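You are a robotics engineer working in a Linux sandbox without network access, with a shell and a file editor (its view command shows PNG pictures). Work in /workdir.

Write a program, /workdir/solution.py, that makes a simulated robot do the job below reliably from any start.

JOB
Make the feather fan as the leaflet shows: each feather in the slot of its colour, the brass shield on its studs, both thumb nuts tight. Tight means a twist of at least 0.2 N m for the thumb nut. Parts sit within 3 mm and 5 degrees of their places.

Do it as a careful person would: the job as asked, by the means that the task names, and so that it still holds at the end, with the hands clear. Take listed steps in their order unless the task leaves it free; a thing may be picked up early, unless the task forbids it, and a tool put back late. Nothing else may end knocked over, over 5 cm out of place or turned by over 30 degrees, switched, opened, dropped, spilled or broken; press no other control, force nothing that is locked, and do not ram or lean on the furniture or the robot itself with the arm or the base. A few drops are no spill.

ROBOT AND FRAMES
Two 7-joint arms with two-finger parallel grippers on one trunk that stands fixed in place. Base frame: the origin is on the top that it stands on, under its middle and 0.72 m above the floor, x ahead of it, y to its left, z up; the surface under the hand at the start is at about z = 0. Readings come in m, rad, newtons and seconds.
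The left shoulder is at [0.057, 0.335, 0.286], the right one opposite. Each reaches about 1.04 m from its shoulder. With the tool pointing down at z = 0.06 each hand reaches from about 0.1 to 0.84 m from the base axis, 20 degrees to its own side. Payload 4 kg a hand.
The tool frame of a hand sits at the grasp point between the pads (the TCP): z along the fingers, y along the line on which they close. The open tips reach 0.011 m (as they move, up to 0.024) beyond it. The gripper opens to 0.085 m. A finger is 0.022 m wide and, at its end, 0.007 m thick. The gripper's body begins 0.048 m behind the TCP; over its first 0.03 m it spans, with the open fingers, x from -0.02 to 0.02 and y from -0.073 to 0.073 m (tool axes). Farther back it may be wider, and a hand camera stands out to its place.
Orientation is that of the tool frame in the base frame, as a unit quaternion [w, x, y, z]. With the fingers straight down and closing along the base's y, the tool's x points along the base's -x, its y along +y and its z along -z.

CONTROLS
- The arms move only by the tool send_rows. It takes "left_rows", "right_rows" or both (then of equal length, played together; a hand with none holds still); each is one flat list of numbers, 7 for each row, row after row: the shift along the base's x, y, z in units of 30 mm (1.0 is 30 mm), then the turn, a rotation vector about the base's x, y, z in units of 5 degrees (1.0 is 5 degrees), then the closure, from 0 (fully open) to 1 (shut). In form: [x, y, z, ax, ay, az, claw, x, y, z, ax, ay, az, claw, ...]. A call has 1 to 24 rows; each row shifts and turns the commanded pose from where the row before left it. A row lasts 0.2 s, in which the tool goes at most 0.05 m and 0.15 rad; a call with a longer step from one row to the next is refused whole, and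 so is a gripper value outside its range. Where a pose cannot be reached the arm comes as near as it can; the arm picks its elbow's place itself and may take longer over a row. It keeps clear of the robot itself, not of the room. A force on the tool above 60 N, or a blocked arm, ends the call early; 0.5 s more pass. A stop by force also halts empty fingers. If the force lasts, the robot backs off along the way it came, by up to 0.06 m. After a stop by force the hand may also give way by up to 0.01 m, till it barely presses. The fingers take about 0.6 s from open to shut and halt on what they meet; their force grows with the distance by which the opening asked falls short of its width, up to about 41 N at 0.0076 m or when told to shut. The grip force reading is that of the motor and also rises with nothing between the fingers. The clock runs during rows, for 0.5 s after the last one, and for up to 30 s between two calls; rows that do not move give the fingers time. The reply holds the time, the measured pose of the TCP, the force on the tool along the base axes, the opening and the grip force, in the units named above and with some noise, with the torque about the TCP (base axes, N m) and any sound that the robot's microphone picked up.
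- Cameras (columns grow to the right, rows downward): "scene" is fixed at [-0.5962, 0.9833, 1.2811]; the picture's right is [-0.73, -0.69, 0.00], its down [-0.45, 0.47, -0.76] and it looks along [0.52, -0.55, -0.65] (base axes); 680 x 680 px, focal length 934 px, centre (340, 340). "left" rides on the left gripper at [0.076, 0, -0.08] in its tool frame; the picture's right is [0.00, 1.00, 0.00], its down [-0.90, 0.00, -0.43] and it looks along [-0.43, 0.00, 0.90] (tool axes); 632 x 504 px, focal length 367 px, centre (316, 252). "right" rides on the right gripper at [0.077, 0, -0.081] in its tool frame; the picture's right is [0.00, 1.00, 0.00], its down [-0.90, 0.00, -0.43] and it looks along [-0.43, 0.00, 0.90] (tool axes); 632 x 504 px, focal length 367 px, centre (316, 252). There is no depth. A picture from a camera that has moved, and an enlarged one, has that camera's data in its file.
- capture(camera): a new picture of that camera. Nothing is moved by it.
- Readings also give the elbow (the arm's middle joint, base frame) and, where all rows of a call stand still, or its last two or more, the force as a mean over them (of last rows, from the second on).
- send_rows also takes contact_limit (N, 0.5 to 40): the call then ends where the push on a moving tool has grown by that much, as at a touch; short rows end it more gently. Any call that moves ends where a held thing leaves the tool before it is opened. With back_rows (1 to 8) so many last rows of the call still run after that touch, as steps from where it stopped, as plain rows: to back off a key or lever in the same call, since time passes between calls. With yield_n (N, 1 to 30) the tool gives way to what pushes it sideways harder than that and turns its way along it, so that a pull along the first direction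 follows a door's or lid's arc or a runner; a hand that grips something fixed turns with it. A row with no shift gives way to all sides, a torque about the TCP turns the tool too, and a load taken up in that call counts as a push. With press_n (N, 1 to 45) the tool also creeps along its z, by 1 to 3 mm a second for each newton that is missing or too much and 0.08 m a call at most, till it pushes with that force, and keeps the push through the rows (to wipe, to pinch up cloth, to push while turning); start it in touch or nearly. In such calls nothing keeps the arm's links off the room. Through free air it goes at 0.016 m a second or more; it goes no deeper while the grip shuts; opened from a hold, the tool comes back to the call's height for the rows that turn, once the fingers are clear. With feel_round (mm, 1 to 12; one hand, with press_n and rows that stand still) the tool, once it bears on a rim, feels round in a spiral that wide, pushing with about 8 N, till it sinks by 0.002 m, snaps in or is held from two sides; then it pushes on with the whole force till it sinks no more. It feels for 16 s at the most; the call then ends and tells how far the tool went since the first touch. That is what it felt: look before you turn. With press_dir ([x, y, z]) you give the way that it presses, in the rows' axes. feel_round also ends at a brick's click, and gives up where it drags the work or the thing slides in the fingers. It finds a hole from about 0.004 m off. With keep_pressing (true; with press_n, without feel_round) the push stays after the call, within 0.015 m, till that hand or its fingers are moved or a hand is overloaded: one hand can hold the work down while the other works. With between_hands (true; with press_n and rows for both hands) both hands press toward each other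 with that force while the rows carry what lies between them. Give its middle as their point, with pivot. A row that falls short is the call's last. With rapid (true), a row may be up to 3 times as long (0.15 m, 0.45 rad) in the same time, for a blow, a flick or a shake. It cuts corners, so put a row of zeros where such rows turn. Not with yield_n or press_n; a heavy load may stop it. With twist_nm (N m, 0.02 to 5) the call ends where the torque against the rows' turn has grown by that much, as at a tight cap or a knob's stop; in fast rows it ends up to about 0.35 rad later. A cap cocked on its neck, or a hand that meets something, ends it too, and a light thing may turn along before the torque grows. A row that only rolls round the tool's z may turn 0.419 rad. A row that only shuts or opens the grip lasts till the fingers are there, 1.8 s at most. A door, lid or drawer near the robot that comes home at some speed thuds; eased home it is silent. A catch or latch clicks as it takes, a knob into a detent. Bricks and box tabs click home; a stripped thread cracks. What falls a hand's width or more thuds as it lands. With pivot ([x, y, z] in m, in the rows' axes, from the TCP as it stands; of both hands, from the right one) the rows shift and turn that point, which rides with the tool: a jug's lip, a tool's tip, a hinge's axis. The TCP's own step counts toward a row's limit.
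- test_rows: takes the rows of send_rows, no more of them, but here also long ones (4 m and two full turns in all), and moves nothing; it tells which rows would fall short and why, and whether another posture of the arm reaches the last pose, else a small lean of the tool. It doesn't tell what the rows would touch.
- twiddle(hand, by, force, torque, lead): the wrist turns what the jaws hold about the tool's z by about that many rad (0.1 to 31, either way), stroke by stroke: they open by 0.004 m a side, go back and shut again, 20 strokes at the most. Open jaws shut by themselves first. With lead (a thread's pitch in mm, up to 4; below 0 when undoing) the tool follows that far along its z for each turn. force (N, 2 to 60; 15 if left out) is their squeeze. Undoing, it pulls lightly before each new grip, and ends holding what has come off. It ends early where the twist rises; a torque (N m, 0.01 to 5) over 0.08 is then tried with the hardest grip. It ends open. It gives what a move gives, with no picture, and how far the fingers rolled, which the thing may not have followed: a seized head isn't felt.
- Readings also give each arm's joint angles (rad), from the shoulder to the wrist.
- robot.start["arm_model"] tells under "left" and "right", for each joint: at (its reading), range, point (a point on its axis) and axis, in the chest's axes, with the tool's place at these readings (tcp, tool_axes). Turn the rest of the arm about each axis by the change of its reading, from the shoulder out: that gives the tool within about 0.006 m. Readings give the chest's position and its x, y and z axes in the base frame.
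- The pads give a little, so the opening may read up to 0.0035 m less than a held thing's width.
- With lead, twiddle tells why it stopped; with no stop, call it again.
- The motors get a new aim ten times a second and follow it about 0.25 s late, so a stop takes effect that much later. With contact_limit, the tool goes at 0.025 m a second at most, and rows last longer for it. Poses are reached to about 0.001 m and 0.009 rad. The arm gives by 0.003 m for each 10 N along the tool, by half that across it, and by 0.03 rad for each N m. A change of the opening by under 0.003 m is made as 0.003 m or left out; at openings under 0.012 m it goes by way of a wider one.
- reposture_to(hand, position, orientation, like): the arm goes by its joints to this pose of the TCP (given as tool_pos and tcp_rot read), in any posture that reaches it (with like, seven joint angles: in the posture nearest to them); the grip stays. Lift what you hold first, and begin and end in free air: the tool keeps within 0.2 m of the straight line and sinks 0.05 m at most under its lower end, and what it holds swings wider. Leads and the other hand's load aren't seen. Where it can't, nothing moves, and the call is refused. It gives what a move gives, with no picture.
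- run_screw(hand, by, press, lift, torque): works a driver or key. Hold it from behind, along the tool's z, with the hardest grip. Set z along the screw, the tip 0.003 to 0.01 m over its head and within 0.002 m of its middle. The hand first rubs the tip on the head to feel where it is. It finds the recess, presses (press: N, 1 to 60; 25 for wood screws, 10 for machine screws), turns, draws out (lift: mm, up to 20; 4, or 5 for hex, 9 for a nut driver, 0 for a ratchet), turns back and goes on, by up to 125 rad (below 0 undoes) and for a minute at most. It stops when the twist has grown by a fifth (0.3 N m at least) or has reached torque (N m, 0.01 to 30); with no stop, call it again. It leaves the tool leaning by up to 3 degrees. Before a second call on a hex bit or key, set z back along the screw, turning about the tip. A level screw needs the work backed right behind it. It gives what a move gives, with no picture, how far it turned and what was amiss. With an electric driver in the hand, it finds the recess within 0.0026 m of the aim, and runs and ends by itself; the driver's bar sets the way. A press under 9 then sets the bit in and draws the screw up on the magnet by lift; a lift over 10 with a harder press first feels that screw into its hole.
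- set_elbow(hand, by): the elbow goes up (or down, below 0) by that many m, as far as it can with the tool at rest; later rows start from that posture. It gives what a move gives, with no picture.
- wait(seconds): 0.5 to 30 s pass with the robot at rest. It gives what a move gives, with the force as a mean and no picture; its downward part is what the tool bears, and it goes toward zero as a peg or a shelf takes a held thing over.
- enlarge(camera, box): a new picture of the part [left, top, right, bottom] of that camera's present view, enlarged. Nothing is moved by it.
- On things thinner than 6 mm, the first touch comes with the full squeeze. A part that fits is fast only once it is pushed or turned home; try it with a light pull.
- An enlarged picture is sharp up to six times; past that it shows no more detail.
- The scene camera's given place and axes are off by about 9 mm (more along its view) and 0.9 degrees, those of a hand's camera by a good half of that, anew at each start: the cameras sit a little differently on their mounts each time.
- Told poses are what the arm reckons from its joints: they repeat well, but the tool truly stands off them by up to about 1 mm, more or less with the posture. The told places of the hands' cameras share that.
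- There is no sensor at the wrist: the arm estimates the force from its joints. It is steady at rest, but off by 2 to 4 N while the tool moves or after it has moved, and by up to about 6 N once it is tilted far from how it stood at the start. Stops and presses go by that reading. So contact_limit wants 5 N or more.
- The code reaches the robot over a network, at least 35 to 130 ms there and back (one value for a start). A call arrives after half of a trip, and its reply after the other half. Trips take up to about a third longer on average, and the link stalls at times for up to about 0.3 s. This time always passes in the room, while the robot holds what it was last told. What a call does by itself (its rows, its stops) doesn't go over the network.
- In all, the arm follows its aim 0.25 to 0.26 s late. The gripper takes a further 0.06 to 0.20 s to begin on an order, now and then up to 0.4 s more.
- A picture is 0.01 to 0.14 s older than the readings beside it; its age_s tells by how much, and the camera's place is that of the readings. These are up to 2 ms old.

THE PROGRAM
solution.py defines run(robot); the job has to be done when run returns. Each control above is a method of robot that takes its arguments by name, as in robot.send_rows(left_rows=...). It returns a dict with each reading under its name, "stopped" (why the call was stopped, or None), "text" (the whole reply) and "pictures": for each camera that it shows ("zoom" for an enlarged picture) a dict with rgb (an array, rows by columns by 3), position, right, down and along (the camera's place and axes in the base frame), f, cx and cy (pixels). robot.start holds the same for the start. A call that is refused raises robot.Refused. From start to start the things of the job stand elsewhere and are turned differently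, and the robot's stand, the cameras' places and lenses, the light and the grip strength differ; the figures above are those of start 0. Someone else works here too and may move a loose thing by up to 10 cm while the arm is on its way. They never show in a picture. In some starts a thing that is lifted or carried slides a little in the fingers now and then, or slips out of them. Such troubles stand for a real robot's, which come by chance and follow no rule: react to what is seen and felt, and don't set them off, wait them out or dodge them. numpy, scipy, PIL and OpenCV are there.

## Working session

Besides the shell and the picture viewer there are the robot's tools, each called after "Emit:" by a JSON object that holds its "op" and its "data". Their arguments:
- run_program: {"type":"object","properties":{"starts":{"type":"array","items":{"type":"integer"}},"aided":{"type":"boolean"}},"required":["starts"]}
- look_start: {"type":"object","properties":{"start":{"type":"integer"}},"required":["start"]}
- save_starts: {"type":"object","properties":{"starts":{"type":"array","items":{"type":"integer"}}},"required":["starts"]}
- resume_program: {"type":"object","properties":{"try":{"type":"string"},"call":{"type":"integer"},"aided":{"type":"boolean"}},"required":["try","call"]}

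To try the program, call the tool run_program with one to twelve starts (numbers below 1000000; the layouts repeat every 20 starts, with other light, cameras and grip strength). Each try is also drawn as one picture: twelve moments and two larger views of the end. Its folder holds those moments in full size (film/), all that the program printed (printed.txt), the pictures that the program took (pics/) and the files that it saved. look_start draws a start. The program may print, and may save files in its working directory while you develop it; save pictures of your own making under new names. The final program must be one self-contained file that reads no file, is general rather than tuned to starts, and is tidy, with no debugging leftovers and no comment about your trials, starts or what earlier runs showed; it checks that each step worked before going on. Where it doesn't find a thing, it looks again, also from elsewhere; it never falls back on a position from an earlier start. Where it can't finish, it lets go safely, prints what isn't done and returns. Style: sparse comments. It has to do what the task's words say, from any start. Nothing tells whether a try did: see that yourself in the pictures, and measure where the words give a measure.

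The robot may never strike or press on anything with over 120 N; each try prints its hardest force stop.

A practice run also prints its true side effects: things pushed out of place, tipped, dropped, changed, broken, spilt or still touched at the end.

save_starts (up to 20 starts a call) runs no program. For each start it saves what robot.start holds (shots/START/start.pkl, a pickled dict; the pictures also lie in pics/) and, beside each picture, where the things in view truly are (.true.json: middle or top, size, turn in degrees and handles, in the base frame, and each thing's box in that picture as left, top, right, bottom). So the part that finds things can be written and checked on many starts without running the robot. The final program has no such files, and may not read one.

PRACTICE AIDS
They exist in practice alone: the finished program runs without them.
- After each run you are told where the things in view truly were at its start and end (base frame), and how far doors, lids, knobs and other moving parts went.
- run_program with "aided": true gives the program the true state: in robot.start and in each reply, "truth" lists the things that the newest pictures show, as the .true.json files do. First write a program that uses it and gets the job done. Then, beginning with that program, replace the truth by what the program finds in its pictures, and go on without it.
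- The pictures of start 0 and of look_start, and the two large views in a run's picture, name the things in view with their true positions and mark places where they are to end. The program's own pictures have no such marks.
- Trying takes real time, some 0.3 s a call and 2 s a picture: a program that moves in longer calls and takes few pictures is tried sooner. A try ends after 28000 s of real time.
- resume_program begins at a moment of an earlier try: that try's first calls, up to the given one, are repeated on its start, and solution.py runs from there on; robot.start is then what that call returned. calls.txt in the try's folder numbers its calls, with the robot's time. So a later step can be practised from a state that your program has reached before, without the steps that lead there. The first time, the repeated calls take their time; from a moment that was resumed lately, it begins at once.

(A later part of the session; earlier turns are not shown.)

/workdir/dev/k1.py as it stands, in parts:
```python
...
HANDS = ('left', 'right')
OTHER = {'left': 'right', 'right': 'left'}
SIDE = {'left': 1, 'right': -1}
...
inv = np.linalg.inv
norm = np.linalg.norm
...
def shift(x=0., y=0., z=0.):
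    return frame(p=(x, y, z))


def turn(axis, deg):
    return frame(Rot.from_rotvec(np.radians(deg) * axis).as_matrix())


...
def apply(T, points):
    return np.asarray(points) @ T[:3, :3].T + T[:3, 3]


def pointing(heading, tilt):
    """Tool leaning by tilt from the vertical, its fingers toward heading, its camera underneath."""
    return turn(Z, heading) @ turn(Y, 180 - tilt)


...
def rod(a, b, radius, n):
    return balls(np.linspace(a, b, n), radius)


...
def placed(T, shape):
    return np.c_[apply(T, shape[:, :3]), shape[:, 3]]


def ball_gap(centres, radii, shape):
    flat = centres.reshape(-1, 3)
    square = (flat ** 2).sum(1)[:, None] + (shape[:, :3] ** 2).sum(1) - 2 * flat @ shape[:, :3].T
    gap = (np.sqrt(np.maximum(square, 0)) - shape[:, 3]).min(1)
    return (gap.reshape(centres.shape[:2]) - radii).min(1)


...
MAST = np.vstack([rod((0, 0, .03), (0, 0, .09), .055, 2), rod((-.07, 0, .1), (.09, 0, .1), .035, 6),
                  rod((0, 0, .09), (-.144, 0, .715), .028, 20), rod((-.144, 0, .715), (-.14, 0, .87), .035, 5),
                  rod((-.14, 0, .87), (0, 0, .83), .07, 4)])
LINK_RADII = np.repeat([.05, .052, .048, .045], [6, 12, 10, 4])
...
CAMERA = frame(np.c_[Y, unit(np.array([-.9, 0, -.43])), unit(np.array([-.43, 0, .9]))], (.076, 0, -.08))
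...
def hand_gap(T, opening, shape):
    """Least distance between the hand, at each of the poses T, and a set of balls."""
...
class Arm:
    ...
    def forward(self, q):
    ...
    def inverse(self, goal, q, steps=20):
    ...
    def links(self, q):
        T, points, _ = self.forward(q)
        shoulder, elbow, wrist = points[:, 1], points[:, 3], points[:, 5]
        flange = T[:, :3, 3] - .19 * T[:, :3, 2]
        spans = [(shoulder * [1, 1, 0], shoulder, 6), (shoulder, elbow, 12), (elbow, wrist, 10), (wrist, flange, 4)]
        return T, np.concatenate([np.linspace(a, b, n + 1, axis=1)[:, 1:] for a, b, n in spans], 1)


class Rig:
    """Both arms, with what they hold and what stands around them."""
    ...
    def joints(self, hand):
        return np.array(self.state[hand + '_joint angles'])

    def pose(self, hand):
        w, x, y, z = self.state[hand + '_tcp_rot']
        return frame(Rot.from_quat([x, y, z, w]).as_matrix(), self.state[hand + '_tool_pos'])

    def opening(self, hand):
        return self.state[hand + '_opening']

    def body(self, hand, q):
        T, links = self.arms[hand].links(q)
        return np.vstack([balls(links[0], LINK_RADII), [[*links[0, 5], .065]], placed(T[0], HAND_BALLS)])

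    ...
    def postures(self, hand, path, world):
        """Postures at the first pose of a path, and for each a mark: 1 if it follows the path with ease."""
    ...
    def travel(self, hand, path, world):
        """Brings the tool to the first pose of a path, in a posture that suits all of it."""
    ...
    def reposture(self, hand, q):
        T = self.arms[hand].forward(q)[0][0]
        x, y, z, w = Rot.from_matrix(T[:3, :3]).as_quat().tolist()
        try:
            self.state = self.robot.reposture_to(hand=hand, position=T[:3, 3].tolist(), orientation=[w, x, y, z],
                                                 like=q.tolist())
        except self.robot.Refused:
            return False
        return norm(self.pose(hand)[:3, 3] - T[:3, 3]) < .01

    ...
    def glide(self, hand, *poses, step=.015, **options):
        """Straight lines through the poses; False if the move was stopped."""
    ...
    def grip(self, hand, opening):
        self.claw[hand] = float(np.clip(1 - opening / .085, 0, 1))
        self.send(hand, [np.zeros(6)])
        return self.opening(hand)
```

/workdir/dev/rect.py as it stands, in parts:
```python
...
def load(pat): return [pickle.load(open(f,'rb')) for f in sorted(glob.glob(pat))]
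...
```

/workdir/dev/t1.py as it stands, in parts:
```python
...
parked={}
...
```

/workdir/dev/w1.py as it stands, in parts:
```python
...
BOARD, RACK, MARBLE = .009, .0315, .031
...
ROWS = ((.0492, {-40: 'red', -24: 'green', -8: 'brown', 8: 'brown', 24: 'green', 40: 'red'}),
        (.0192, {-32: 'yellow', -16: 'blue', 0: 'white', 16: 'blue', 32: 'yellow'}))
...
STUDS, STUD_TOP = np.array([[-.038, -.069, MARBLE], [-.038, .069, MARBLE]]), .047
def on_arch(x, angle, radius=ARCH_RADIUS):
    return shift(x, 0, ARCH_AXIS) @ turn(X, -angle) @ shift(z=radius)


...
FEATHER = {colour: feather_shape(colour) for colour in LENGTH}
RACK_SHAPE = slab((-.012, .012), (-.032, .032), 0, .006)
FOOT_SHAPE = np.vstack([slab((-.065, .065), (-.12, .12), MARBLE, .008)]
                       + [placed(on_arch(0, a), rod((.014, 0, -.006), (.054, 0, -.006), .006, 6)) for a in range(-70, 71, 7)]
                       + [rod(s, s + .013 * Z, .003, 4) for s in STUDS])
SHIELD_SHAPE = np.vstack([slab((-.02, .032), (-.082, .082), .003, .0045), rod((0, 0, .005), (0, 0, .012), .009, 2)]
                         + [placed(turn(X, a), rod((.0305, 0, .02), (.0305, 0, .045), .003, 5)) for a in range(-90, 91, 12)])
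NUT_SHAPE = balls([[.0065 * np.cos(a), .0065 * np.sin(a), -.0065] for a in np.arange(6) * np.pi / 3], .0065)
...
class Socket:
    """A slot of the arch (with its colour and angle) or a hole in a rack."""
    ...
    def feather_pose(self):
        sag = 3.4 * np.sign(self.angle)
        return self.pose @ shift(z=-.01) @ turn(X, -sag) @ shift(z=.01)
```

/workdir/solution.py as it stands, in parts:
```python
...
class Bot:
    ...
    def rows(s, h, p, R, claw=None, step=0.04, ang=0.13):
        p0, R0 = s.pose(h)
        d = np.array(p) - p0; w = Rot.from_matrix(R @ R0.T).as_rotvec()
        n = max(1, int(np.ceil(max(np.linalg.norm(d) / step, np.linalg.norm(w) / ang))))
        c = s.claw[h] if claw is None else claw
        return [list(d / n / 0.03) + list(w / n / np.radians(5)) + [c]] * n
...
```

```bash
cd /workdir/dev
cat > x0.py <<'E'


import pickle, time
np.set_printoptions(precision=4, suppress=True, linewidth=200)
class Exp:
    def __init__(P, robot):
        P.robot = robot; P.rig = rig = Rig(robot); P.n = 0
        P.foot=shift(.31,.085); P.shield=shift(.209,-.29,.017); P.nuts=[shift(.215,y,.022) for y in (.27,.34)]
        P.holes=[Socket(shift(x,y,RACK),holds=c) for x,y,c in [(.3,.265,'brown'),(.3,.327,'red'),(.3,.389,'red'),(.38,.295,'brown'),(.38,.357,'green'),(.38,.419,'green'),(.3,-.235,'blue'),(.3,-.297,'yellow'),(.3,-.359,'blue'),(.38,-.265,'yellow'),(.38,-.327,'white')]]
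        P.rows=[[Socket(P.foot@on_arch(x,a),c,a) for a,c in r.items()] for x,r in ROWS]
        P.backdrop=np.vstack([rod((.53+.17*t,-.6,.265*t),(.53+.17*t,.6,.265*t),.025,36) for t in np.linspace(0,1,10)])
        P.parked={}
        for h in HANDS:
            q,m=rig.postures(h,[P.park_pose(h)],P.fixed()); el=rig.arms[h].forward(q)[1][:,3,2]
            P.parked[h]=q[np.argmax(m*3+2*el-.1*np.abs(q[:,[0,2]]).sum(1))]
    def park_pose(P,h): return shift(.34,.52*SIDE[h],.34)@pointing(-90*SIDE[h],25)
    def fixed(P):
        return np.vstack([MAST,P.backdrop]+[placed(T,s) for T,s in [(P.foot,FOOT_SHAPE),(P.shield,SHIELD_SHAPE)]+[(n,NUT_SHAPE) for n in P.nuts]+[(s.pose,RACK_SHAPE) for s in P.holes] if T is not None])
    def world(P):
        return np.vstack([P.fixed()]+[placed(s.feather_pose(),FEATHER[s.holds]) for s in P.holes+sum(P.rows,[]) if s.holds])
    def park(P,h):
        if norm(P.rig.pose(h)[:3,3]-P.park_pose(h)[:3,3])>.01: P.go(h,[P.park_pose(h)])
    def go(P,h,path):
        t=P.rig.state['clock']; P.rig.travel(h,path,P.world()); s=P.rig.state
        print('go',h,path[0][:3,3],s[h+'_joint angles'],'%.1f -> %.1f'%(t,s['clock']),s['stopped'])
    def shot(P,cam,tag,at=None,size=None,info=None):
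        if at is None: r=P.robot.capture(camera=cam)
        else:
            C=P.rig.pose(cam)@CAMERA; d=apply(inv(C),at); u,v=367*d[:2]/d[2]+[316,252]; w=max(53,367*size/d[2]/2)
            u=np.clip(u,w,632-w); v=np.clip(v,.8*w,504-.8*w)
            r=P.robot.enlarge(camera=cam,box=[int(u-w),int(v-.8*w),int(u+w),int(v+.8*w)])
        p=list(r['pictures'].values())[0]
        pickle.dump(dict(pic=p,cam=cam,tool={h:P.rig.pose(h) for h in HANDS},opening={h:P.rig.opening(h) for h in HANDS},truth=r.get('truth'),info=info),open(f'shot_{P.n:03d}_{tag}.pkl','wb')); P.n+=1
        return r.get('truth')
    def tell(P,h,tag,T=None):
        s=P.rig.state; Q=P.rig.pose(h)
        e='' if T is None else ('err',(Q[:3,3]-T[:3,3])*1000,np.degrees(Rot.from_matrix(Q[:3,:3]@T[:3,:3].T).as_rotvec()).round(1))
        print(' ',tag,'t',s['clock'],'p',Q[:3,3],*e,'F',s[h+'_force'],'M',s[h+'_ft_torque'],'open',s[h+'_opening'],s[h+'_grasp_force'],s['stopped'])
def tr(truth,name): print('   truth',[(t['centre'],t['yaw'],t['tilt']) for t in truth or [] if name in t['name']])
E
cat > x1.py <<'E'

def run(robot):
    P=Exp(robot); rig=P.rig
    P.park('right'); h='left'
    G=shift(z=.009)@pointing(0,12)@shift(z=-.0235)
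    S=P.shield; path=[shift(z=.09)@S@G,S@G]
    P.go(h,path); P.shot(h,'shield_off'); rig.grip(h,.04)
    rig.glide(h,S@G); P.tell(h,'at',S@G); P.shot(h,'shield_at')
    rig.grip(h,0); P.tell(h,'gripped',S@G); tr(P.shot(h,'shield_grip'),'shield')
    rig.glide(h,path[0]); P.tell(h,'lifted'); tr(P.shot(h,'shield_lift'),'shield')
    P.shield=None; rig.load[h]=placed(inv(G),SHIELD_SHAPE)
    S=P.foot@shift(-.032,0,MARBLE); path=[shift(-.03,0,.07)@S@G,shift(z=.021)@S@G,S@G]
    P.go(h,path); tr(P.shot(h,'shield_off2'),'shield')
    rig.glide(h,path[1]); P.tell(h,'hover',path[1]); tr(P.shot(h,'shield_hover'),'shield'); P.shot('right','shield_side',S[:3,3],.2)
    rig.glide(h,shift(z=.011)@S@G,step=.001,contact_limit=6); P.tell(h,'entered',S@G)
    rig.glide(h,S@G,step=.002,contact_limit=6); P.tell(h,'down',S@G); P.shot(h,'shield_down')
    if norm(rig.pose(h)[:3,3]-(S@G)[:3,3])>.004: return
    rig.grip(h,.04); rig.glide(h,path[0]); rig.load[h]=None; P.shield=S; tr(P.shot(h,'shield_done'),'shield')
    P.park('left'); h='right'
    for k,tilt in ((0,0),(1,12)):
        N=P.nuts[k]; G=shift(z=-.0085)@pointing(0,tilt)@shift(z=-.023)
        path=[shift(z=.08)@N@G,N@G]
        P.go(h,path); rig.grip(h,.05); P.shot(h,'nut_off',N[:3,3],.1)
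        rig.glide(h,N@G); P.tell(h,'at',N@G); P.shot(h,'nut_at',N[:3,3],.08)
        rig.grip(h,.02); P.tell(h,'gripped',N@G); tr(P.shot(h,'nut_grip',N[:3,3],.08),'nut')
        rig.glide(h,path[0]); P.nuts[k]=None; rig.load[h]=placed(inv(G),NUT_SHAPE)
        N=P.foot@shift(*STUDS[k][:2],STUD_TOP+.013); path=[shift(-.02,0,.05)@N@G,shift(z=.004)@N@G,N@G]
        P.go(h,path); P.shot(h,'nut_off2')
        rig.glide(h,path[1]); P.tell(h,'hover',path[1]); tr(P.shot(h,'nut_hover',N[:3,3],.08),'nut'); P.shot('left','nut_side',N[:3,3],.05)
        rig.glide(h,shift(z=-.006)@N@G,step=.001,contact_limit=6); P.tell(h,'touch',N@G); tr(P.shot('left','nut_side',N[:3,3],.05),'nut')
        if k==0:
            for i in range(4):
                rig.state=robot.twiddle(hand=h,by=(3,31,31,31)[i],lead=1.0,torque=.35); print(rig.state['text']); tr(P.shot('left','nut_side',N[:3,3],.05),'nut')
                rig.claw[h]=1-rig.opening(h)/.085
        else:
            for i in range(3):
                T=rig.pose(h); c=N[:3,3]
                about=lambda a: shift(*c)@turn(Z,a)@shift(*-c)@T
                rig.glide(h,*[about(a) for a in range(-6,-43,-6)],twist_nm=.3); P.tell(h,'turned'); tr(P.shot('left','nut_side',N[:3,3],.05),'nut')
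                rig.grip(h,.034); rig.glide(h,*[about(a) for a in range(-36,1,6)]); rig.grip(h,.02)
        rig.grip(h,.05); rig.glide(h,path[0]); rig.load[h]=None; tr(P.shot(h,'nut_done'),'nut')
E
cat k1.py w1.py j0.py x0.py x1.py > ../solution.py; cd ..; python -c "import solution"
```

```text
(no output)
```

Emit:
{"op": "run_program", "data": {"starts": [3], "aided": true}}

```text
start 3: the program crashed; ended at 10 s after 1 calls; force stops 0; side effects: none; picture: runs/010_start3/film.png
truly, at the start (base frame, m): marble fan foot middle [0.31, 0.085, 0.045], turned -90.0 degrees; red feather middle [0.3, 0.389, 0.098], turned -90.0 degrees; green feather middle [0.38, 0.419, 0.098], turned -90.0 degrees; brown feather middle [0.3, 0.265, 0.098], turned -90.0 degrees; brown feather middle [0.38, 0.295, 0.098], turned -90.0 degrees; green feather middle [0.38, 0.357, 0.098], turned -90.0 degrees; red feather middle [0.3, 0.327, 0.098], turned -90.0 degrees; yellow feather middle [0.38, -0.265, 0.076], turned -90.0 degrees; blue feather middle [0.3, -0.235, 0.076], turned -90.0 degrees; white feather middle [0.38, -0.327, 0.076], turned -90.0 degrees; blue feather middle [0.3, -0.359, 0.076], turned -90.0 degrees; yellow feather middle [0.3, -0.297, 0.076], turned -90.0 degrees; brass shield middle [0.215, -0.29, 0.044], turned -90.0 degrees; thumb nut middle [0.215, 0.27, 0.016], turned -90.0 degrees; thumb nut middle [0.215, 0.34, 0.016], turned -90.0 degrees; feather fan leaflet middle [0.602, -0.313, 0.133], turned -91.0 degrees
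truly, at the end (base frame, m): marble fan foot middle [0.31, 0.085, 0.045], turned -90.0 degrees; red feather middle [0.3, 0.389, 0.098], turned -90.0 degrees; green feather middle [0.38, 0.419, 0.098], turned -90.0 degrees; brown feather middle [0.3, 0.265, 0.098], turned -90.0 degrees; brown feather middle [0.38, 0.295, 0.098], turned -90.0 degrees; green feather middle [0.38, 0.357, 0.098], turned -90.0 degrees; red feather middle [0.3, 0.327, 0.098], turned -90.0 degrees; yellow feather middle [0.38, -0.265, 0.076], turned -90.0 degrees; blue feather middle [0.3, -0.235, 0.076], turned -90.0 degrees; white feather middle [0.38, -0.327, 0.076], turned -90.0 degrees; blue feather middle [0.3, -0.359, 0.076], turned -90.0 degrees; yellow feather middle [0.3, -0.297, 0.076], turned -90.0 degrees; brass shield middle [0.215, -0.29, 0.044], turned -90.0 degrees; thumb nut middle [0.215, 0.27, 0.016], turned -90.0 degrees; thumb nut middle [0.215, 0.34, 0.016], turned -90.0 degrees; feather board middle [0.33, 0.0, 0.016], turned -90.0 degrees
go right [ 0.34 -0.52  0.34] [-0.555, 0.293, 0.414, 1.518, -0.363, 1.719, -0.583] 0.0 -> 9.7 None
Traceback (most recent call last):
  File "solution.py", line 499, in run
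    P.go(h,path); P.shot(h,'shield_off'); rig.grip(h,.04)
    ~~~~^^^^^^^^
  File "solution.py", line 477, in go
    t=P.rig.state['clock']; P.rig.travel(h,path,P.world()); s=P.rig.state
                            ~~~~~~~~~~~~^^^^^^^^^^^^^^^^^^
  File "solution.py", line 287, in travel
    raise Failed(f'the {hand} arm finds no way to {np.round(path[0][:3, 3], 2)}')
<run_path>.Failed: the left arm finds no way to [ 0.2  -0.29  0.14]
```

```bash
cd /workdir/dev; cat > t3.py <<'E'
import os; os.environ['OMP_NUM_THREADS']='1';os.environ['OPENBLAS_NUM_THREADS']='1'
exec(''.join(open(f).read() for f in ('k1.py','w1.py','j0.py','x0.py')))
class Fake:
    start=pickle.load(open('../shots/2/start.pkl','rb'))
P=Exp(Fake); rig=P.rig
for s in P.holes: s.holds=None
for s in sum(P.rows,[]): s.holds=s.colour
def mark(h,path,opening,W):
    g=hand_gap(path,opening,W).min()
    m=rig.postures(h,path,np.vstack([W,rig.body(OTHER[h],P.parked[OTHER[h]])]))[1].max(initial=0)
    return '%3.0f/%.1f'%(g*1000,m)
S=P.shield; P.shield=None; W=P.world(); D=P.foot@shift(-.032,0,MARBLE)
for tilt in (0,4,8,12,16,20):
    s=''
    for hd in (-45,-30,-15,0,15):
        G=shift(z=.009)@pointing(hd,tilt)@shift(z=-.0235)
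        s+=' | '+mark('left',[shift(z=.09)@S@G,S@G],.03,np.vstack([W,placed(S,SHIELD_SHAPE[SHIELD_SHAPE[:,0]>.03])]))+' '+mark('left',[shift(-.03,0,.07)@D@G,shift(z=.021)@D@G,D@G],.03,W)
    print(tilt,s)
P.shield=D; N=P.nuts; P.nuts=[]; W=P.world()
for tilt in (0,6,12,18,25):
    for k in (0,1):
        T=P.foot@shift(*STUDS[k][:2],MARBLE+.016); s=''
        G=lambda hd:shift(z=-.0075)@pointing(hd,tilt)@shift(z=-.023)
        for hd in range(-90,91,15):
            s+=' '+mark('right',[shift(z=.012)@T@G(hd),T@G(hd)],.034,W)
        print(tilt,k,s,'pick',[mark('right',[shift(z=.08)@N[k]@G(hd),N[k]@G(hd)],.04,W) for hd in (0,30,60)])
E
python t3.py
```

```text
0  |  -0/1.0  -6/1.0 |   4/1.0  -5/1.0 |  10/1.0  -7/1.0 |  12/1.0  -5/1.0 |  10/1.0  -7/1.0
4  |   0/1.0  -3/1.0 |   5/1.0  -1/1.0 |  10/1.0  -1/1.0 |  15/0.9   2/1.0 |  10/0.7  -1/1.0
8  |   1/1.0   0/1.0 |   5/1.0   6/1.0 |  11/0.5   6/1.0 |  15/0.0   8/1.0 |  11/0.0   6/1.0
12  |   1/1.0   3/1.0 |   6/0.4   7/1.0 |  11/0.0   7/1.0 |  15/0.0   7/1.0 |  11/0.0   7/1.0
16  |   2/1.0   6/0.3 |   6/0.0   6/0.5 |  12/0.0   6/0.9 |  14/0.0   6/1.0 |  12/0.0   6/1.0
20  |   3/1.0   5/0.0 |   7/0.0   5/0.0 |  12/0.0   5/0.4 |  13/0.0   6/1.0 |  12/0.0   5/1.0
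0 0   -7/1.0  -8/1.0  -7/1.0  -2/1.0  -2/1.0  -2/1.0   1/1.0  -1/1.0  -2/1.0  -2/1.0  -7/1.0  -9/1.0  -7/1.0 pick ['  6/1.0', '  6/1.0', '  6/1.0']
0 1   -7/1.0  -9/1.0  -7/1.0  -2/1.0  -2/1.0  -1/1.0   1/1.0  -2/1.0  -2/1.0  -2/1.0  -7/1.0  -8/1.0  -7/1.0 pick ['  6/1.0', '  6/1.0', '  6/1.0']
6 0   -7/1.0  -6/1.0  -3/1.0   3/1.0   4/1.0   4/1.0   4/1.0   5/1.0   5/1.0   4/1.0  -3/1.0  -6/1.0  -7/1.0 pick ['  5/1.0', '  5/1.0', '  5/1.0']
6 1   -7/1.0  -6/1.0  -3/1.0   4/1.0   5/1.0   5/1.0   4/1.0   4/1.0   4/1.0   3/1.0  -3/1.0  -6/1.0  -7/1.0 pick ['  5/0.0', '  5/0.0', '  5/1.0']
12 0   -7/1.0  -5/1.0   1/1.0   3/1.0   3/1.0   3/1.0   3/1.0   4/1.0   5/1.0   6/1.0   1/1.0  -4/1.0  -7/1.0 pick ['  4/0.0', '  4/1.0', '  4/1.0']
12 1   -7/1.0  -4/1.0   1/1.0   6/1.0   5/1.0   4/1.0   3/1.0   3/1.0   3/1.0   3/1.0   1/1.0  -5/1.0  -7/1.0 pick ['  4/0.0', '  4/0.0', '  4/1.0']
18 0   -7/1.0  -2/1.0   2/1.0   2/1.0   2/1.0   2/1.0   2/1.0   3/1.0   5/1.0   5/1.0   4/1.0  -3/1.0  -7/1.0 pick ['  2/0.0', '  2/1.0', '  2/1.0']
18 1   -7/1.0  -3/1.0   4/1.0   5/1.0   5/1.0   3/1.0   2/1.0   2/1.0   2/1.0   2/1.0   2/1.0  -2/1.0  -7/1.0 pick ['  2/0.0', '  2/0.0', '  2/1.0']
25 0   -7/1.0  -0/1.0   1/1.0   1/1.0   1/1.0  -1/1.0   1/1.0   2/1.0   4/1.0   4/1.0   4/1.0  -1/1.0  -7/1.0 pick ['  1/0.0', '  1/1.0', '  1/1.0']
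25 1   -7/1.0  -1/1.0   4/1.0   4/1.0   4/1.0   2/1.0   1/1.0   1/1.0   1/1.0   1/1.0   1/1.0  -0/1.0  -7/1.0 pick ['  1/0.0', '  1/0.0', '  1/1.0']
```

```bash
cd /workdir/dev; sed -i 's/G=shift(z=.009)@pointing(0,12)/G=shift(z=.009)@pointing(-30,8)/; s/((0,0),(1,12))/((0,0),(1,3))/' x1.py; cat k1.py w1.py j0.py x0.py x1.py > ../solution.py
```

```text
(no output)
```

Emit:
{"op": "run_program", "data": {"starts": [3], "aided": true}}

```text
start 3: the program crashed; ended at 10 s after 5 calls; force stops 0; side effects: none; picture: runs/011_start3/film.png
truly, at the start (base frame, m): marble fan foot middle [0.31, 0.085, 0.045], turned -90.0 degrees; red feather middle [0.3, 0.389, 0.098], turned -90.0 degrees; green feather middle [0.38, 0.419, 0.098], turned -90.0 degrees; brown feather middle [0.3, 0.265, 0.098], turned -90.0 degrees; brown feather middle [0.38, 0.295, 0.098], turned -90.0 degrees; green feather middle [0.38, 0.357, 0.098], turned -90.0 degrees; red feather middle [0.3, 0.327, 0.098], turned -90.0 degrees; yellow feather middle [0.38, -0.265, 0.076], turned -90.0 degrees; blue feather middle [0.3, -0.235, 0.076], turned -90.0 degrees; white feather middle [0.38, -0.327, 0.076], turned -90.0 degrees; blue feather middle [0.3, -0.359, 0.076], turned -90.0 degrees; yellow feather middle [0.3, -0.297, 0.076], turned -90.0 degrees; brass shield middle [0.215, -0.29, 0.044], turned -90.0 degrees; thumb nut middle [0.215, 0.27, 0.016], turned -90.0 degrees; thumb nut middle [0.215, 0.34, 0.016], turned -90.0 degrees; feather fan leaflet middle [0.602, -0.313, 0.133], turned -91.0 degrees
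truly, at the end (base frame, m): marble fan foot middle [0.31, 0.085, 0.045], turned -90.0 degrees; red feather middle [0.3, 0.389, 0.098], turned -90.0 degrees; green feather middle [0.38, 0.419, 0.098], turned -90.0 degrees; brown feather middle [0.3, 0.265, 0.098], turned -90.0 degrees; brown feather middle [0.38, 0.295, 0.098], turned -90.0 degrees; green feather middle [0.38, 0.357, 0.098], turned -90.0 degrees; red feather middle [0.3, 0.327, 0.098], turned -90.0 degrees; yellow feather middle [0.38, -0.265, 0.076], turned -90.0 degrees; blue feather middle [0.3, -0.235, 0.076], turned -90.0 degrees; white feather middle [0.38, -0.327, 0.076], turned -90.0 degrees; blue feather middle [0.3, -0.359, 0.076], turned -90.0 degrees; yellow feather middle [0.3, -0.297, 0.076], turned -90.0 degrees; brass shield middle [0.215, -0.29, 0.044], turned -90.0 degrees; thumb nut middle [0.215, 0.27, 0.016], turned -90.0 degrees; thumb nut middle [0.215, 0.34, 0.016], turned -90.0 degrees; feather board middle [0.33, 0.0, 0.016], turned -90.0 degrees
go right [ 0.34 -0.52  0.34] [-0.559, 0.291, 0.405, 1.517, -0.36, 1.717, -0.586] 0.0 -> 9.7 None
Traceback (most recent call last):
  File "solution.py", line 499, in run
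    P.go(h,path); P.shot(h,'shield_off'); rig.grip(h,.04)
    ~~~~^^^^^^^^
  File "solution.py", line 477, in go
    t=P.rig.state['clock']; P.rig.travel(h,path,P.world()); s=P.rig.state
                            ~~~~~~~~~~~~^^^^^^^^^^^^^^^^^^
  File "solution.py", line 287, in travel
    raise Failed(f'the {hand} arm finds no way to {np.round(path[0][:3, 3], 2)}')
<run_path>.Failed: the left arm finds no way to [ 0.21 -0.29  0.14]
```

```bash
cd /workdir; cat runs/011_start3/printed.txt | cut -c1-900
```

```text
go right [ 0.34 -0.52  0.34] [-0.559, 0.291, 0.405, 1.517, -0.36, 1.717, -0.586] 0.0 -> 9.7 None
Traceback (most recent call last):
  File "solution.py", line 499, in run
    P.go(h,path); P.shot(h,'shield_off'); rig.grip(h,.04)
    ~~~~^^^^^^^^
  File "solution.py", line 477, in go
    t=P.rig.state['clock']; P.rig.travel(h,path,P.world()); s=P.rig.state
                            ~~~~~~~~~~~~^^^^^^^^^^^^^^^^^^
  File "solution.py", line 287, in travel
    raise Failed(f'the {hand} arm finds no way to {np.round(path[0][:3, 3], 2)}')
<run_path>.Failed: the left arm finds no way to [ 0.21 -0.29  0.14]
```

```bash
cd /workdir/dev; python - <<'E'
s=open('k1.py').read()
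s=s.replace("""        except self.robot.Refused:
            return False""","""        except self.robot.Refused as refusal:
            debug('refused', refusal, self.joints(hand), q.round(2))
            return False""")
open('k1.py','w').write(s)
s=open('x0.py').read()
s=s.replace("class Exp:","debug=print\nclass Exp:")
open('x0.py','w').write(s)
E
cat k1.py w1.py j0.py x0.py x1.py > ../solution.py
```

```text
(no output)
```

Emit:
{"op": "run_program", "data": {"starts": [3], "aided": true}}

```text
start 3: the program crashed; ended at 10 s after 5 calls; force stops 0; side effects: none; picture: runs/012_start3/film.png
truly, at the start (base frame, m): marble fan foot middle [0.31, 0.085, 0.045], turned -90.0 degrees; red feather middle [0.3, 0.389, 0.098], turned -90.0 degrees; green feather middle [0.38, 0.419, 0.098], turned -90.0 degrees; brown feather middle [0.3, 0.265, 0.098], turned -90.0 degrees; brown feather middle [0.38, 0.295, 0.098], turned -90.0 degrees; green feather middle [0.38, 0.357, 0.098], turned -90.0 degrees; red feather middle [0.3, 0.327, 0.098], turned -90.0 degrees; yellow feather middle [0.38, -0.265, 0.076], turned -90.0 degrees; blue feather middle [0.3, -0.235, 0.076], turned -90.0 degrees; white feather middle [0.38, -0.327, 0.076], turned -90.0 degrees; blue feather middle [0.3, -0.359, 0.076], turned -90.0 degrees; yellow feather middle [0.3, -0.297, 0.076], turned -90.0 degrees; brass shield middle [0.215, -0.29, 0.044], turned -90.0 degrees; thumb nut middle [0.215, 0.27, 0.016], turned -90.0 degrees; thumb nut middle [0.215, 0.34, 0.016], turned -90.0 degrees; feather fan leaflet middle [0.602, -0.313, 0.133], turned -91.0 degrees
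truly, at the end (base frame, m): marble fan foot middle [0.31, 0.085, 0.045], turned -90.0 degrees; red feather middle [0.3, 0.389, 0.098], turned -90.0 degrees; green feather middle [0.38, 0.419, 0.098], turned -90.0 degrees; brown feather middle [0.3, 0.265, 0.098], turned -90.0 degrees; brown feather middle [0.38, 0.295, 0.098], turned -90.0 degrees; green feather middle [0.38, 0.357, 0.098], turned -90.0 degrees; red feather middle [0.3, 0.327, 0.098], turned -90.0 degrees; yellow feather middle [0.38, -0.265, 0.076], turned -90.0 degrees; blue feather middle [0.3, -0.235, 0.076], turned -90.0 degrees; white feather middle [0.38, -0.327, 0.076], turned -90.0 degrees; blue feather middle [0.3, -0.359, 0.076], turned -90.0 degrees; yellow feather middle [0.3, -0.297, 0.076], turned -90.0 degrees; brass shield middle [0.215, -0.29, 0.044], turned -90.0 degrees; thumb nut middle [0.215, 0.27, 0.016], turned -90.0 degrees; thumb nut middle [0.215, 0.34, 0.016], turned -90.0 degrees; feather board middle [0.33, 0.0, 0.016], turned -90.0 degrees
go right [ 0.34 -0.52  0.34] [-0.548, 0.293, 0.421, 1.517, -0.363, 1.721, -0.581] 0.0 -> 9.7 None
refused it found no way there; nothing moved [-0.066  0.223 -0.536  1.613  0.117  1.337  2.656] [ 1.31  0.86 -0.17  1.1   0.27  1.11  2.14]
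refused it found no way there; nothing moved [-0.066  0.223 -0.536  1.613  0.117  1.337  2.656] [ 1.38  0.85 -0.01  1.11  0.13  1.1   2.22]
refused it found no way there; nothing moved [-0.066  0.223 -0.536  1.613  0.117  1.337  2.656] [ 1.19  0.89 -0.44  1.1   0.5   1.16  2.01]
refused it found no way there; nothing moved [-0.066  0.223 -0.536  1.613  0.117  1.337  2.656] [ 1.18  0.9  -0.46  1.1   0.51  1.16  2.  ]
Traceback (most recent call last):
  File "solution.py", line 501, in run
    P.go(h,path); P.shot(h,'shield_off'); rig.grip(h,.04)
    ~~~~^^^^^^^^
  File "solution.py", line 479, in go
    t=P.rig.state['clock']; P.rig.travel(h,path,P.world()); s=P.rig.state
                            ~~~~~~~~~~~~^^^^^^^^^^^^^^^^^^
  File "solution.py", line 287, in travel
    raise Failed(f'the {hand} arm finds no way to {np.round(path[0][:3, 3], 2)}')
<run_path>.Failed: the left arm finds no way to [ 0.21 -0.29  0.14]
```

```bash
cd /workdir/dev; cat > x2.py <<'E'

def rows_to(rig,h,T):
    here=rig.pose(h); return [float(v) for v in np.r_[(T[:3,3]-here[:3,3])/.03,Rot.from_matrix(T[:3,:3]@here[:3,:3].T).as_rotvec()/np.radians(5),rig.claw[h]]]
def gaps(P,h,q):
    rig=P.rig; T,l=rig.arms[h].links(q); B=rig.body(OTHER[h],rig.joints(OTHER[h]))
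    return 'other: hand %.0f link %.0f; world hand %.0f'%(hand_gap(T,rig.opening(h),B-[0,0,0,-.05])[0]*1000+50,ball_gap(l[:,8:],LINK_RADII[8:],B)[0]*1000,hand_gap(T,rig.opening(h),P.world())[0]*1000)
def run(robot):
    P=Exp(robot); rig=P.rig
    P.park('right'); h='left'
    home=shift(.3,-.15,.25)@pointing(0,0)
    P.go(h,[home]); q0=rig.joints(h)
    for x,y,z,hd,tl in [(.26,-.25,.2,-30,8),(.24,-.27,.17,-30,8),(.22,-.28,.15,-30,8),(.209,-.29,.14,-30,8),(.209,-.29,.14,0,0),(.209,-.29,.14,-15,4),(.209,-.29,.1,-15,4),(.209,-.29,.07,-15,4),(.209,-.29,.055,-15,4),(.3,-.297,.2,0,0),(.3,-.297,.17,0,0),(.3,-.297,.15,0,0)]:
        T=shift(x,y,z)@pointing(hd,tl); q=rig.arms[h].inverse(T,rig.joints(h))[0][0]
        print((x,y,z,hd,tl),gaps(P,h,q),'TEST',robot.test_rows(left_rows=rows_to(rig,h,T))['text'][:300])
        if (x,z)==(.3,.2): rig.glide(h,shift(z=.15)@rig.pose(h))
        print('   ',rig.reposture(h,q),rig.state['clock'],rig.joints(h)-q)
E
cat k1.py w1.py j0.py x0.py x2.py > ../solution.py
```

```text
(no output)
```

Emit:
{"op": "run_program", "data": {"starts": [3], "aided": true}}

```text
start 3: the program ran to its end; ended at 27 s after 27 calls; force stops 0; side effects: none; picture: runs/013_start3/film.png
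truly, at the start (base frame, m): marble fan foot middle [0.31, 0.085, 0.045], turned -90.0 degrees; red feather middle [0.3, 0.389, 0.098], turned -90.0 degrees; green feather middle [0.38, 0.419, 0.098], turned -90.0 degrees; brown feather middle [0.3, 0.265, 0.098], turned -90.0 degrees; brown feather middle [0.38, 0.295, 0.098], turned -90.0 degrees; green feather middle [0.38, 0.357, 0.098], turned -90.0 degrees; red feather middle [0.3, 0.327, 0.098], turned -90.0 degrees; yellow feather middle [0.38, -0.265, 0.076], turned -90.0 degrees; blue feather middle [0.3, -0.235, 0.076], turned -90.0 degrees; white feather middle [0.38, -0.327, 0.076], turned -90.0 degrees; blue feather middle [0.3, -0.359, 0.076], turned -90.0 degrees; yellow feather middle [0.3, -0.297, 0.076], turned -90.0 degrees; brass shield middle [0.215, -0.29, 0.044], turned -90.0 degrees; thumb nut middle [0.215, 0.27, 0.016], turned -90.0 degrees; thumb nut middle [0.215, 0.34, 0.016], turned -90.0 degrees; feather fan leaflet middle [0.602, -0.313, 0.133], turned -91.0 degrees
truly, at the end (base frame, m): marble fan foot middle [0.31, 0.085, 0.045], turned -90.0 degrees; red feather middle [0.3, 0.389, 0.098], turned -90.0 degrees; green feather middle [0.38, 0.419, 0.098], turned -90.0 degrees; brown feather middle [0.3, 0.265, 0.098], turned -90.0 degrees; brown feather middle [0.38, 0.295, 0.098], turned -90.0 degrees; green feather middle [0.38, 0.357, 0.098], turned -90.0 degrees; red feather middle [0.3, 0.327, 0.098], turned -90.0 degrees; yellow feather middle [0.38, -0.265, 0.076], turned -90.0 degrees; blue feather middle [0.3, -0.235, 0.076], turned -90.0 degrees; white feather middle [0.38, -0.327, 0.076], turned -90.0 degrees; blue feather middle [0.3, -0.359, 0.076], turned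 -90.0 degrees; yellow feather middle [0.3, -0.297, 0.076], turned -90.0 degrees; brass shield middle [0.215, -0.29, 0.044], turned -90.0 degrees; thumb nut middle [0.215, 0.27, 0.016], turned -90.0 degrees; thumb nut middle [0.215, 0.34, 0.016], turned -90.0 degrees; feather fan leaflet middle [0.602, -0.313, 0.133], turned -91.0 degrees
 0.0001]
(0.22, -0.28, 0.15, -30, 8) other: hand 14 link 32; world hand 30 TEST every row is in reach
    True 16.6 [ 0.      0.0017 -0.0001 -0.0037  0.001   0.0032 -0.0005]
(0.209, -0.29, 0.14, -30, 8) other: hand -0 link 18; world hand 30 TEST every row is in reach
    True 17.5 [ 0.0007  0.0023 -0.001  -0.0046  0.0013  0.0044  0.0001]
(0.209, -0.29, 0.14, 0, 0) other: hand -9 link 30; world hand 30 TEST left hand would fall short: row 1 (row 1: the arm would meet the other arm; short by 0.0 m and 0.524 rad; no clear posture reaches the last pose from here; it does with the tool turned by [-0.262, 0.0, 0.0] rad about the base axes)
refused it found no way there; nothing moved [ 1.166  0.913 -0.503  1.079  0.55   1.185  1.986] [ 1.17  0.97 -0.44  0.92  0.37  1.32  1.62]
    False 17.5 [-0.0011 -0.0559 -0.0642  0.1582  0.1797 -0.1318  0.3686]
(0.209, -0.29, 0.14, -15, 4) other: hand -14 link 17; world hand 30 TEST left hand would fall short: row 1 (row 1: the arm would meet the other arm; short by 0.0 m and 0.262 rad; no clear posture reaches the last pose from here; it does with the tool turned by [-0.244, 0.07, -0.017] rad about the base axes)
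refused it found no way there; nothing moved [ 1.166  0.913 -0.503  1.079  0.55   1.185  1.986] [ 1.18  0.95 -0.47  0.98  0.46  1.27  1.81]
    False 17.5 [-0.0104 -0.0353 -0.0348  0.0995  0.0878 -0.0885  0.1797]
(0.209, -0.29, 0.1, -15, 4) other: hand -15 link 21; world hand 30 TEST left hand would fall short: row 1 (row 1: the arm would meet the other arm; short by 0.035 m and 0.244 rad; another posture of the arm reaches the last pose)
    True 19.3 [ 0.0008 -0.0026  0.0005  0.0064  0.0022 -0.0072 -0.0042]
(0.209, -0.29, 0.07, -15, 4) other: hand -6 link 24; world hand 12 TEST every row is in reach
    True 20.3 [-0.      0.0018 -0.0019 -0.0029  0.0026  0.0021  0.003 ]
(0.209, -0.29, 0.055, -15, 4) other: hand -4 link 26; world hand 5 TEST every row is in reach
    True 21.2 [ 0.0004  0.0019  0.0008 -0.004   0.0013  0.0014  0.0019]
(0.3, -0.297, 0.2, 0, 0) other: hand 76 link 97; world hand 30 TEST every row is in reach
    True 24.9 [-0.0006  0.0054 -0.0079 -0.0084  0.0074  0.0055  0.0013]
(0.3, -0.297, 0.17, 0, 0) other: hand 78 link 101; world hand 19 TEST every row is in reach
    True 26.0 [ 0.0016 -0.0007  0.0005  0.0003 -0.0014 -0.0002 -0.    ]
(0.3, -0.297, 0.15, 0, 0) other: hand 78 link 105; world hand 4 TEST every row is in reach
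    True 27.2 [ 0.0013  0.0012  0.0001 -0.0047  0.0005  0.0038  0.0023]
```

```bash
cd /workdir; cat runs/013_start3/printed.txt | cut -c1-420 | head -20
```

```text
go right [ 0.34 -0.52  0.34] [-0.552, 0.291, 0.412, 1.518, -0.361, 1.717, -0.585] 0.0 -> 9.7 None
go left [ 0.3  -0.15  0.25] [0.848, 0.637, -0.487, 1.22, 0.29, 1.356, 1.833] 9.7 -> 13.0 None
(0.26, -0.25, 0.2, -30, 8) other: hand 64 link 79; world hand 30 TEST every row is in reach
    True 14.6 [ 0.0022  0.0003  0.0021 -0.0003 -0.0015 -0.0006 -0.0007]
(0.24, -0.27, 0.17, -30, 8) other: hand 35 link 51; world hand 30 TEST every row is in reach
    True 15.6 [ 0.0025  0.002   0.0009 -0.0069  0.0006  0.005   0.0001]
(0.22, -0.28, 0.15, -30, 8) other: hand 14 link 32; world hand 30 TEST every row is in reach
    True 16.6 [ 0.      0.0017 -0.0001 -0.0037  0.001   0.0032 -0.0005]
(0.209, -0.29, 0.14, -30, 8) other: hand -0 link 18; world hand 30 TEST every row is in reach
    True 17.5 [ 0.0007  0.0023 -0.001  -0.0046  0.0013  0.0044  0.0001]
(0.209, -0.29, 0.14, 0, 0) other: hand -9 link 30; world hand 30 TEST left hand would fall short: row 1 (row 1: the arm would meet the other arm; short by 0.0 m and 0.524 rad; no clear posture reaches the last pose from here; it does with the tool turned by [-0.262, 0.0, 0.0] rad about the base axes)
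refused it found no way there; nothing moved [ 1.166  0.913 -0.503  1.079  0.55   1.185  1.986] [ 1.17  0.97 -0.44  0.92  0.37  1.32  1.62]
    False 17.5 [-0.0011 -0.0559 -0.0642  0.1582  0.1797 -0.1318  0.3686]
(0.209, -0.29, 0.14, -15, 4) other: hand -14 link 17; world hand 30 TEST left hand would fall short: row 1 (row 1: the arm would meet the other arm; short by 0.0 m and 0.262 rad; no clear posture reaches the last pose from here; it does with the tool turned by [-0.244, 0.07, -0.017] rad about the base axes)
refused it found no way there; nothing moved [ 1.166  0.913 -0.503  1.079  0.55   1.185  1.986] [ 1.18  0.95 -0.47  0.98  0.46  1.27  1.81]
    False 17.5 [-0.0104 -0.0353 -0.0348  0.0995  0.0878 -0.0885  0.1797]
(0.209, -0.29, 0.1, -15, 4) other: hand -15 link 21; world hand 30 TEST left hand would fall short: row 1 (row 1: the arm would meet the other arm; short by 0.035 m and 0.244 rad; another posture of the arm reaches the last pose)
    True 19.3 [ 0.0008 -0.0026  0.0005  0.0064  0.0022 -0.0072 -0.0042]
(0.209, -0.29, 0.07, -15, 4) other: hand -6 link 24; world hand 12 TEST every row is in reach
    True 20.3 [-0.      0.0018 -0.0019 -0.0029  0.0026  0.0021  0.003 ]
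```

```bash
cd /workdir/dev
python - <<'E'
s=open('x1.py').read()
s=s.replace("path=[shift(z=.09)@S@G,S@G]","path=[shift(.04,.05,.1)@S@G,shift(z=.035)@S@G,S@G]")
s=s.replace("rig.glide(h,S@G); P.tell(h,'at',S@G)","rig.glide(h,*path[1:]); P.tell(h,'at',S@G)")
s=s.replace("rig.glide(h,path[0]); P.tell(h,'lifted')","rig.glide(h,path[1],path[0]); P.tell(h,'lifted')")
s=s.replace("G=shift(z=-.0085)@pointing(0,tilt)","G=shift(z=-.0085)@pointing(30,tilt)")
s=s.replace("path=[shift(z=.08)@N@G,N@G]","path=[shift(.01,-.05,.09)@N@G,shift(z=.03)@N@G,N@G]")
s=s.replace("rig.glide(h,N@G); P.tell(h,'at',N@G)","rig.glide(h,*path[1:]); P.tell(h,'at',N@G)")
s=s.replace("rig.glide(h,path[0]); P.nuts[k]=None","rig.glide(h,path[1],path[0]); P.nuts[k]=None")
open('x1.py','w').write(s)
E
cat k1.py w1.py j0.py x0.py x1.py > ../solution.py
```

```text
(no output)
```

Emit:
{"op": "run_program", "data": {"starts": [3], "aided": true}}

```text
start 3: the program ran to its end; ended at 325 s after 86 calls; force stops 0; side effects: none; picture: runs/014_start3/film.png
truly, at the start (base frame, m): marble fan foot middle [0.31, 0.085, 0.045], turned -90.0 degrees; red feather middle [0.3, 0.389, 0.098], turned -90.0 degrees; green feather middle [0.38, 0.419, 0.098], turned -90.0 degrees; brown feather middle [0.3, 0.265, 0.098], turned -90.0 degrees; brown feather middle [0.38, 0.295, 0.098], turned -90.0 degrees; green feather middle [0.38, 0.357, 0.098], turned -90.0 degrees; red feather middle [0.3, 0.327, 0.098], turned -90.0 degrees; yellow feather middle [0.38, -0.265, 0.076], turned -90.0 degrees; blue feather middle [0.3, -0.235, 0.076], turned -90.0 degrees; white feather middle [0.38, -0.327, 0.076], turned -90.0 degrees; blue feather middle [0.3, -0.359, 0.076], turned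 -90.0 degrees; yellow feather middle [0.3, -0.297, 0.076], turned -90.0 degrees; brass shield middle [0.215, -0.29, 0.044], turned -90.0 degrees; thumb nut middle [0.215, 0.27, 0.016], turned -90.0 degrees; thumb nut middle [0.215, 0.34, 0.016], turned -90.0 degrees; feather fan leaflet middle [0.602, -0.313, 0.133], turned -91.0 degrees
truly, at the end (base frame, m): marble fan foot middle [0.31, 0.085, 0.045], turned -90.0 degrees; red feather middle [0.3, 0.389, 0.098], turned -90.0 degrees; green feather middle [0.38, 0.419, 0.098], turned -90.0 degrees; brown feather middle [0.3, 0.265, 0.098], turned -90.0 degrees; brown feather middle [0.38, 0.295, 0.098], turned -90.0 degrees; red feather middle [0.3, 0.327, 0.098], turned -90.0 degrees; yellow feather middle [0.38, -0.265, 0.076], turned -90.0 degrees; blue feather middle [0.3, -0.235, 0.076], turned -90.0 degrees; white feather middle [0.38, -0.327, 0.076], turned -90.0 degrees; blue feather middle [0.3, -0.359, 0.076], turned -90.0 degrees; yellow feather middle [0.3, -0.297, 0.076], turned -90.0 degrees; brass shield middle [0.284, 0.085, 0.057], turned -90.0 degrees; thumb nut middle [0.272, 0.017, 0.04], turned 87.0 degrees; thumb nut middle [0.272, 0.153, 0.046], turned 144.0 degrees; feather board middle [0.33, 0.0, 0.016], turned -90.0 degrees; blue duster middle [0.587, 0.42, 0.018], its own corners [[0.578, 0.432, 0.001], [0.553, 0.339, 0.001], [0.671, 0.401, 0.001], [0.606, 0.533, 0.001]], 28% lying open
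0.2715, 0.0168, 0.0644]
right_tcp_rot: [-0.005, 0.994, 0.111, 0.002]
right_force: [-0.1, 0.8, 2.2]
right_mean force: [-0.19, 0.78, 2.16]
right_ft_torque: [-0.16, 0.07, 0.18]
right_opening: 0.0381
right_grasp_force: 0.1
right_joint angles: [1.054, 0.581, 0.052, 1.984, -0.059, 0.567, -0.738]
right_elbow: [0.1788, -0.1321, 0.6371]
chest position: [-0.0, 0.0, 0.2858]
chest axes: [[1.0, 0.0, 0.0], [0.0, 1.0, 0.0], [0.0, 0.0, 1.0]]
fingers rolled: 6.336
strokes: 5
stopped: the twist at the wrist rose to the torque asked for
   truth [([0.272, 0.017, 0.04], 87.0, 0), ([0.215, 0.34, 0.016], -90.0, 0)]
   truth [([0.272, 0.017, 0.04], 87.0, 0), ([0.215, 0.34, 0.016], -90.0, 0)]
go right [0.224  0.2894 0.1265] [1.152, 0.956, -0.44, 0.998, -2.719, -1.223, -1.03] 272.1 -> 286.1 None
  at t 289.3 p [0.2143 0.3388 0.0361] err [ 0.3425 -0.5981 -0.3685] [-0.2  0.1 -0.1] F [0.4, 0.9, 1.0] M [-0.16, 0.21, 0.17] open 0.0499 0.2 None
  gripped t 291.1 p [0.2142 0.3388 0.0364] err [ 0.2425 -0.5981 -0.0685] [-0.2  0.1 -0.1] F [0.4, 1.0, 1.1] M [-0.17, 0.21, 0.19] open 0.0255 17.2 None
   truth [([0.272, 0.017, 0.04], 87.0, 0), ([0.215, 0.34, 0.016], -90.0, 0)]
go right [0.251  0.1534 0.1245] [0.84, 0.75, -0.639, 1.539, -2.592, -0.998, -1.121] 293.5 -> 296.1 None
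  hover t 297.5 p [0.271  0.1537 0.0783] err [ 0.0425  0.3019 -0.1685] [ 0.1 -0.2 -0.1] F [-0.9, 0.1, 1.0] M [-0.07, 0.07, 0.1] open 0.0255 17.2 None
   truth [([0.272, 0.017, 0.04], 87.0, 0), ([0.272, 0.154, 0.058], -90.0, 1)]
  touch t 300.2 p [0.2706 0.1528 0.0734] err [-0.3575 -0.5981 -1.0685] [-0.  -0.2 -0.1] F [-0.7, -0.2, 1.4] M [0.01, 0.07, 0.17] open 0.0255 17.2 stopped in row 9 (right hand): the force on the tool changed by as much as was asked; the commanded pose now lies on the row's line, as far along as the tool got
   truth [([0.272, 0.017, 0.04], 87.0, 0), ([0.272, 0.154, 0.053], -90.0, 0)]
  turned t 303.0 p [0.2702 0.1548 0.074 ] F [-0.8, 0.8, 3.4] M [-0.09, 0.14, 0.0] open 0.0255 16.9 None
   truth [([0.272, 0.017, 0.04], 87.0, 0), ([0.272, 0.155, 0.054], -131.0, 0)]
  turned t 310.9 p [0.2703 0.1532 0.0735] F [0.6, -0.4, 1.0] M [-0.39, -0.05, 0.01] open 0.026 16.7 None
   truth [([0.272, 0.017, 0.04], 87.0, 0), ([0.272, 0.153, 0.046], -173.0, 0)]
  turned t 317.8 p [0.2702 0.1535 0.0736] F [3.4, 0.1, 0.6] M [-0.1, 0.17, 0.11] open 0.026 17.0 None
   truth [([0.272, 0.017, 0.04], 87.0, 0), ([0.272, 0.153, 0.046], 145.0, 0)]
   truth [([0.272, 0.017, 0.04], 87.0, 0), ([0.272, 0.153, 0.046], 144.0, 0)]
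```

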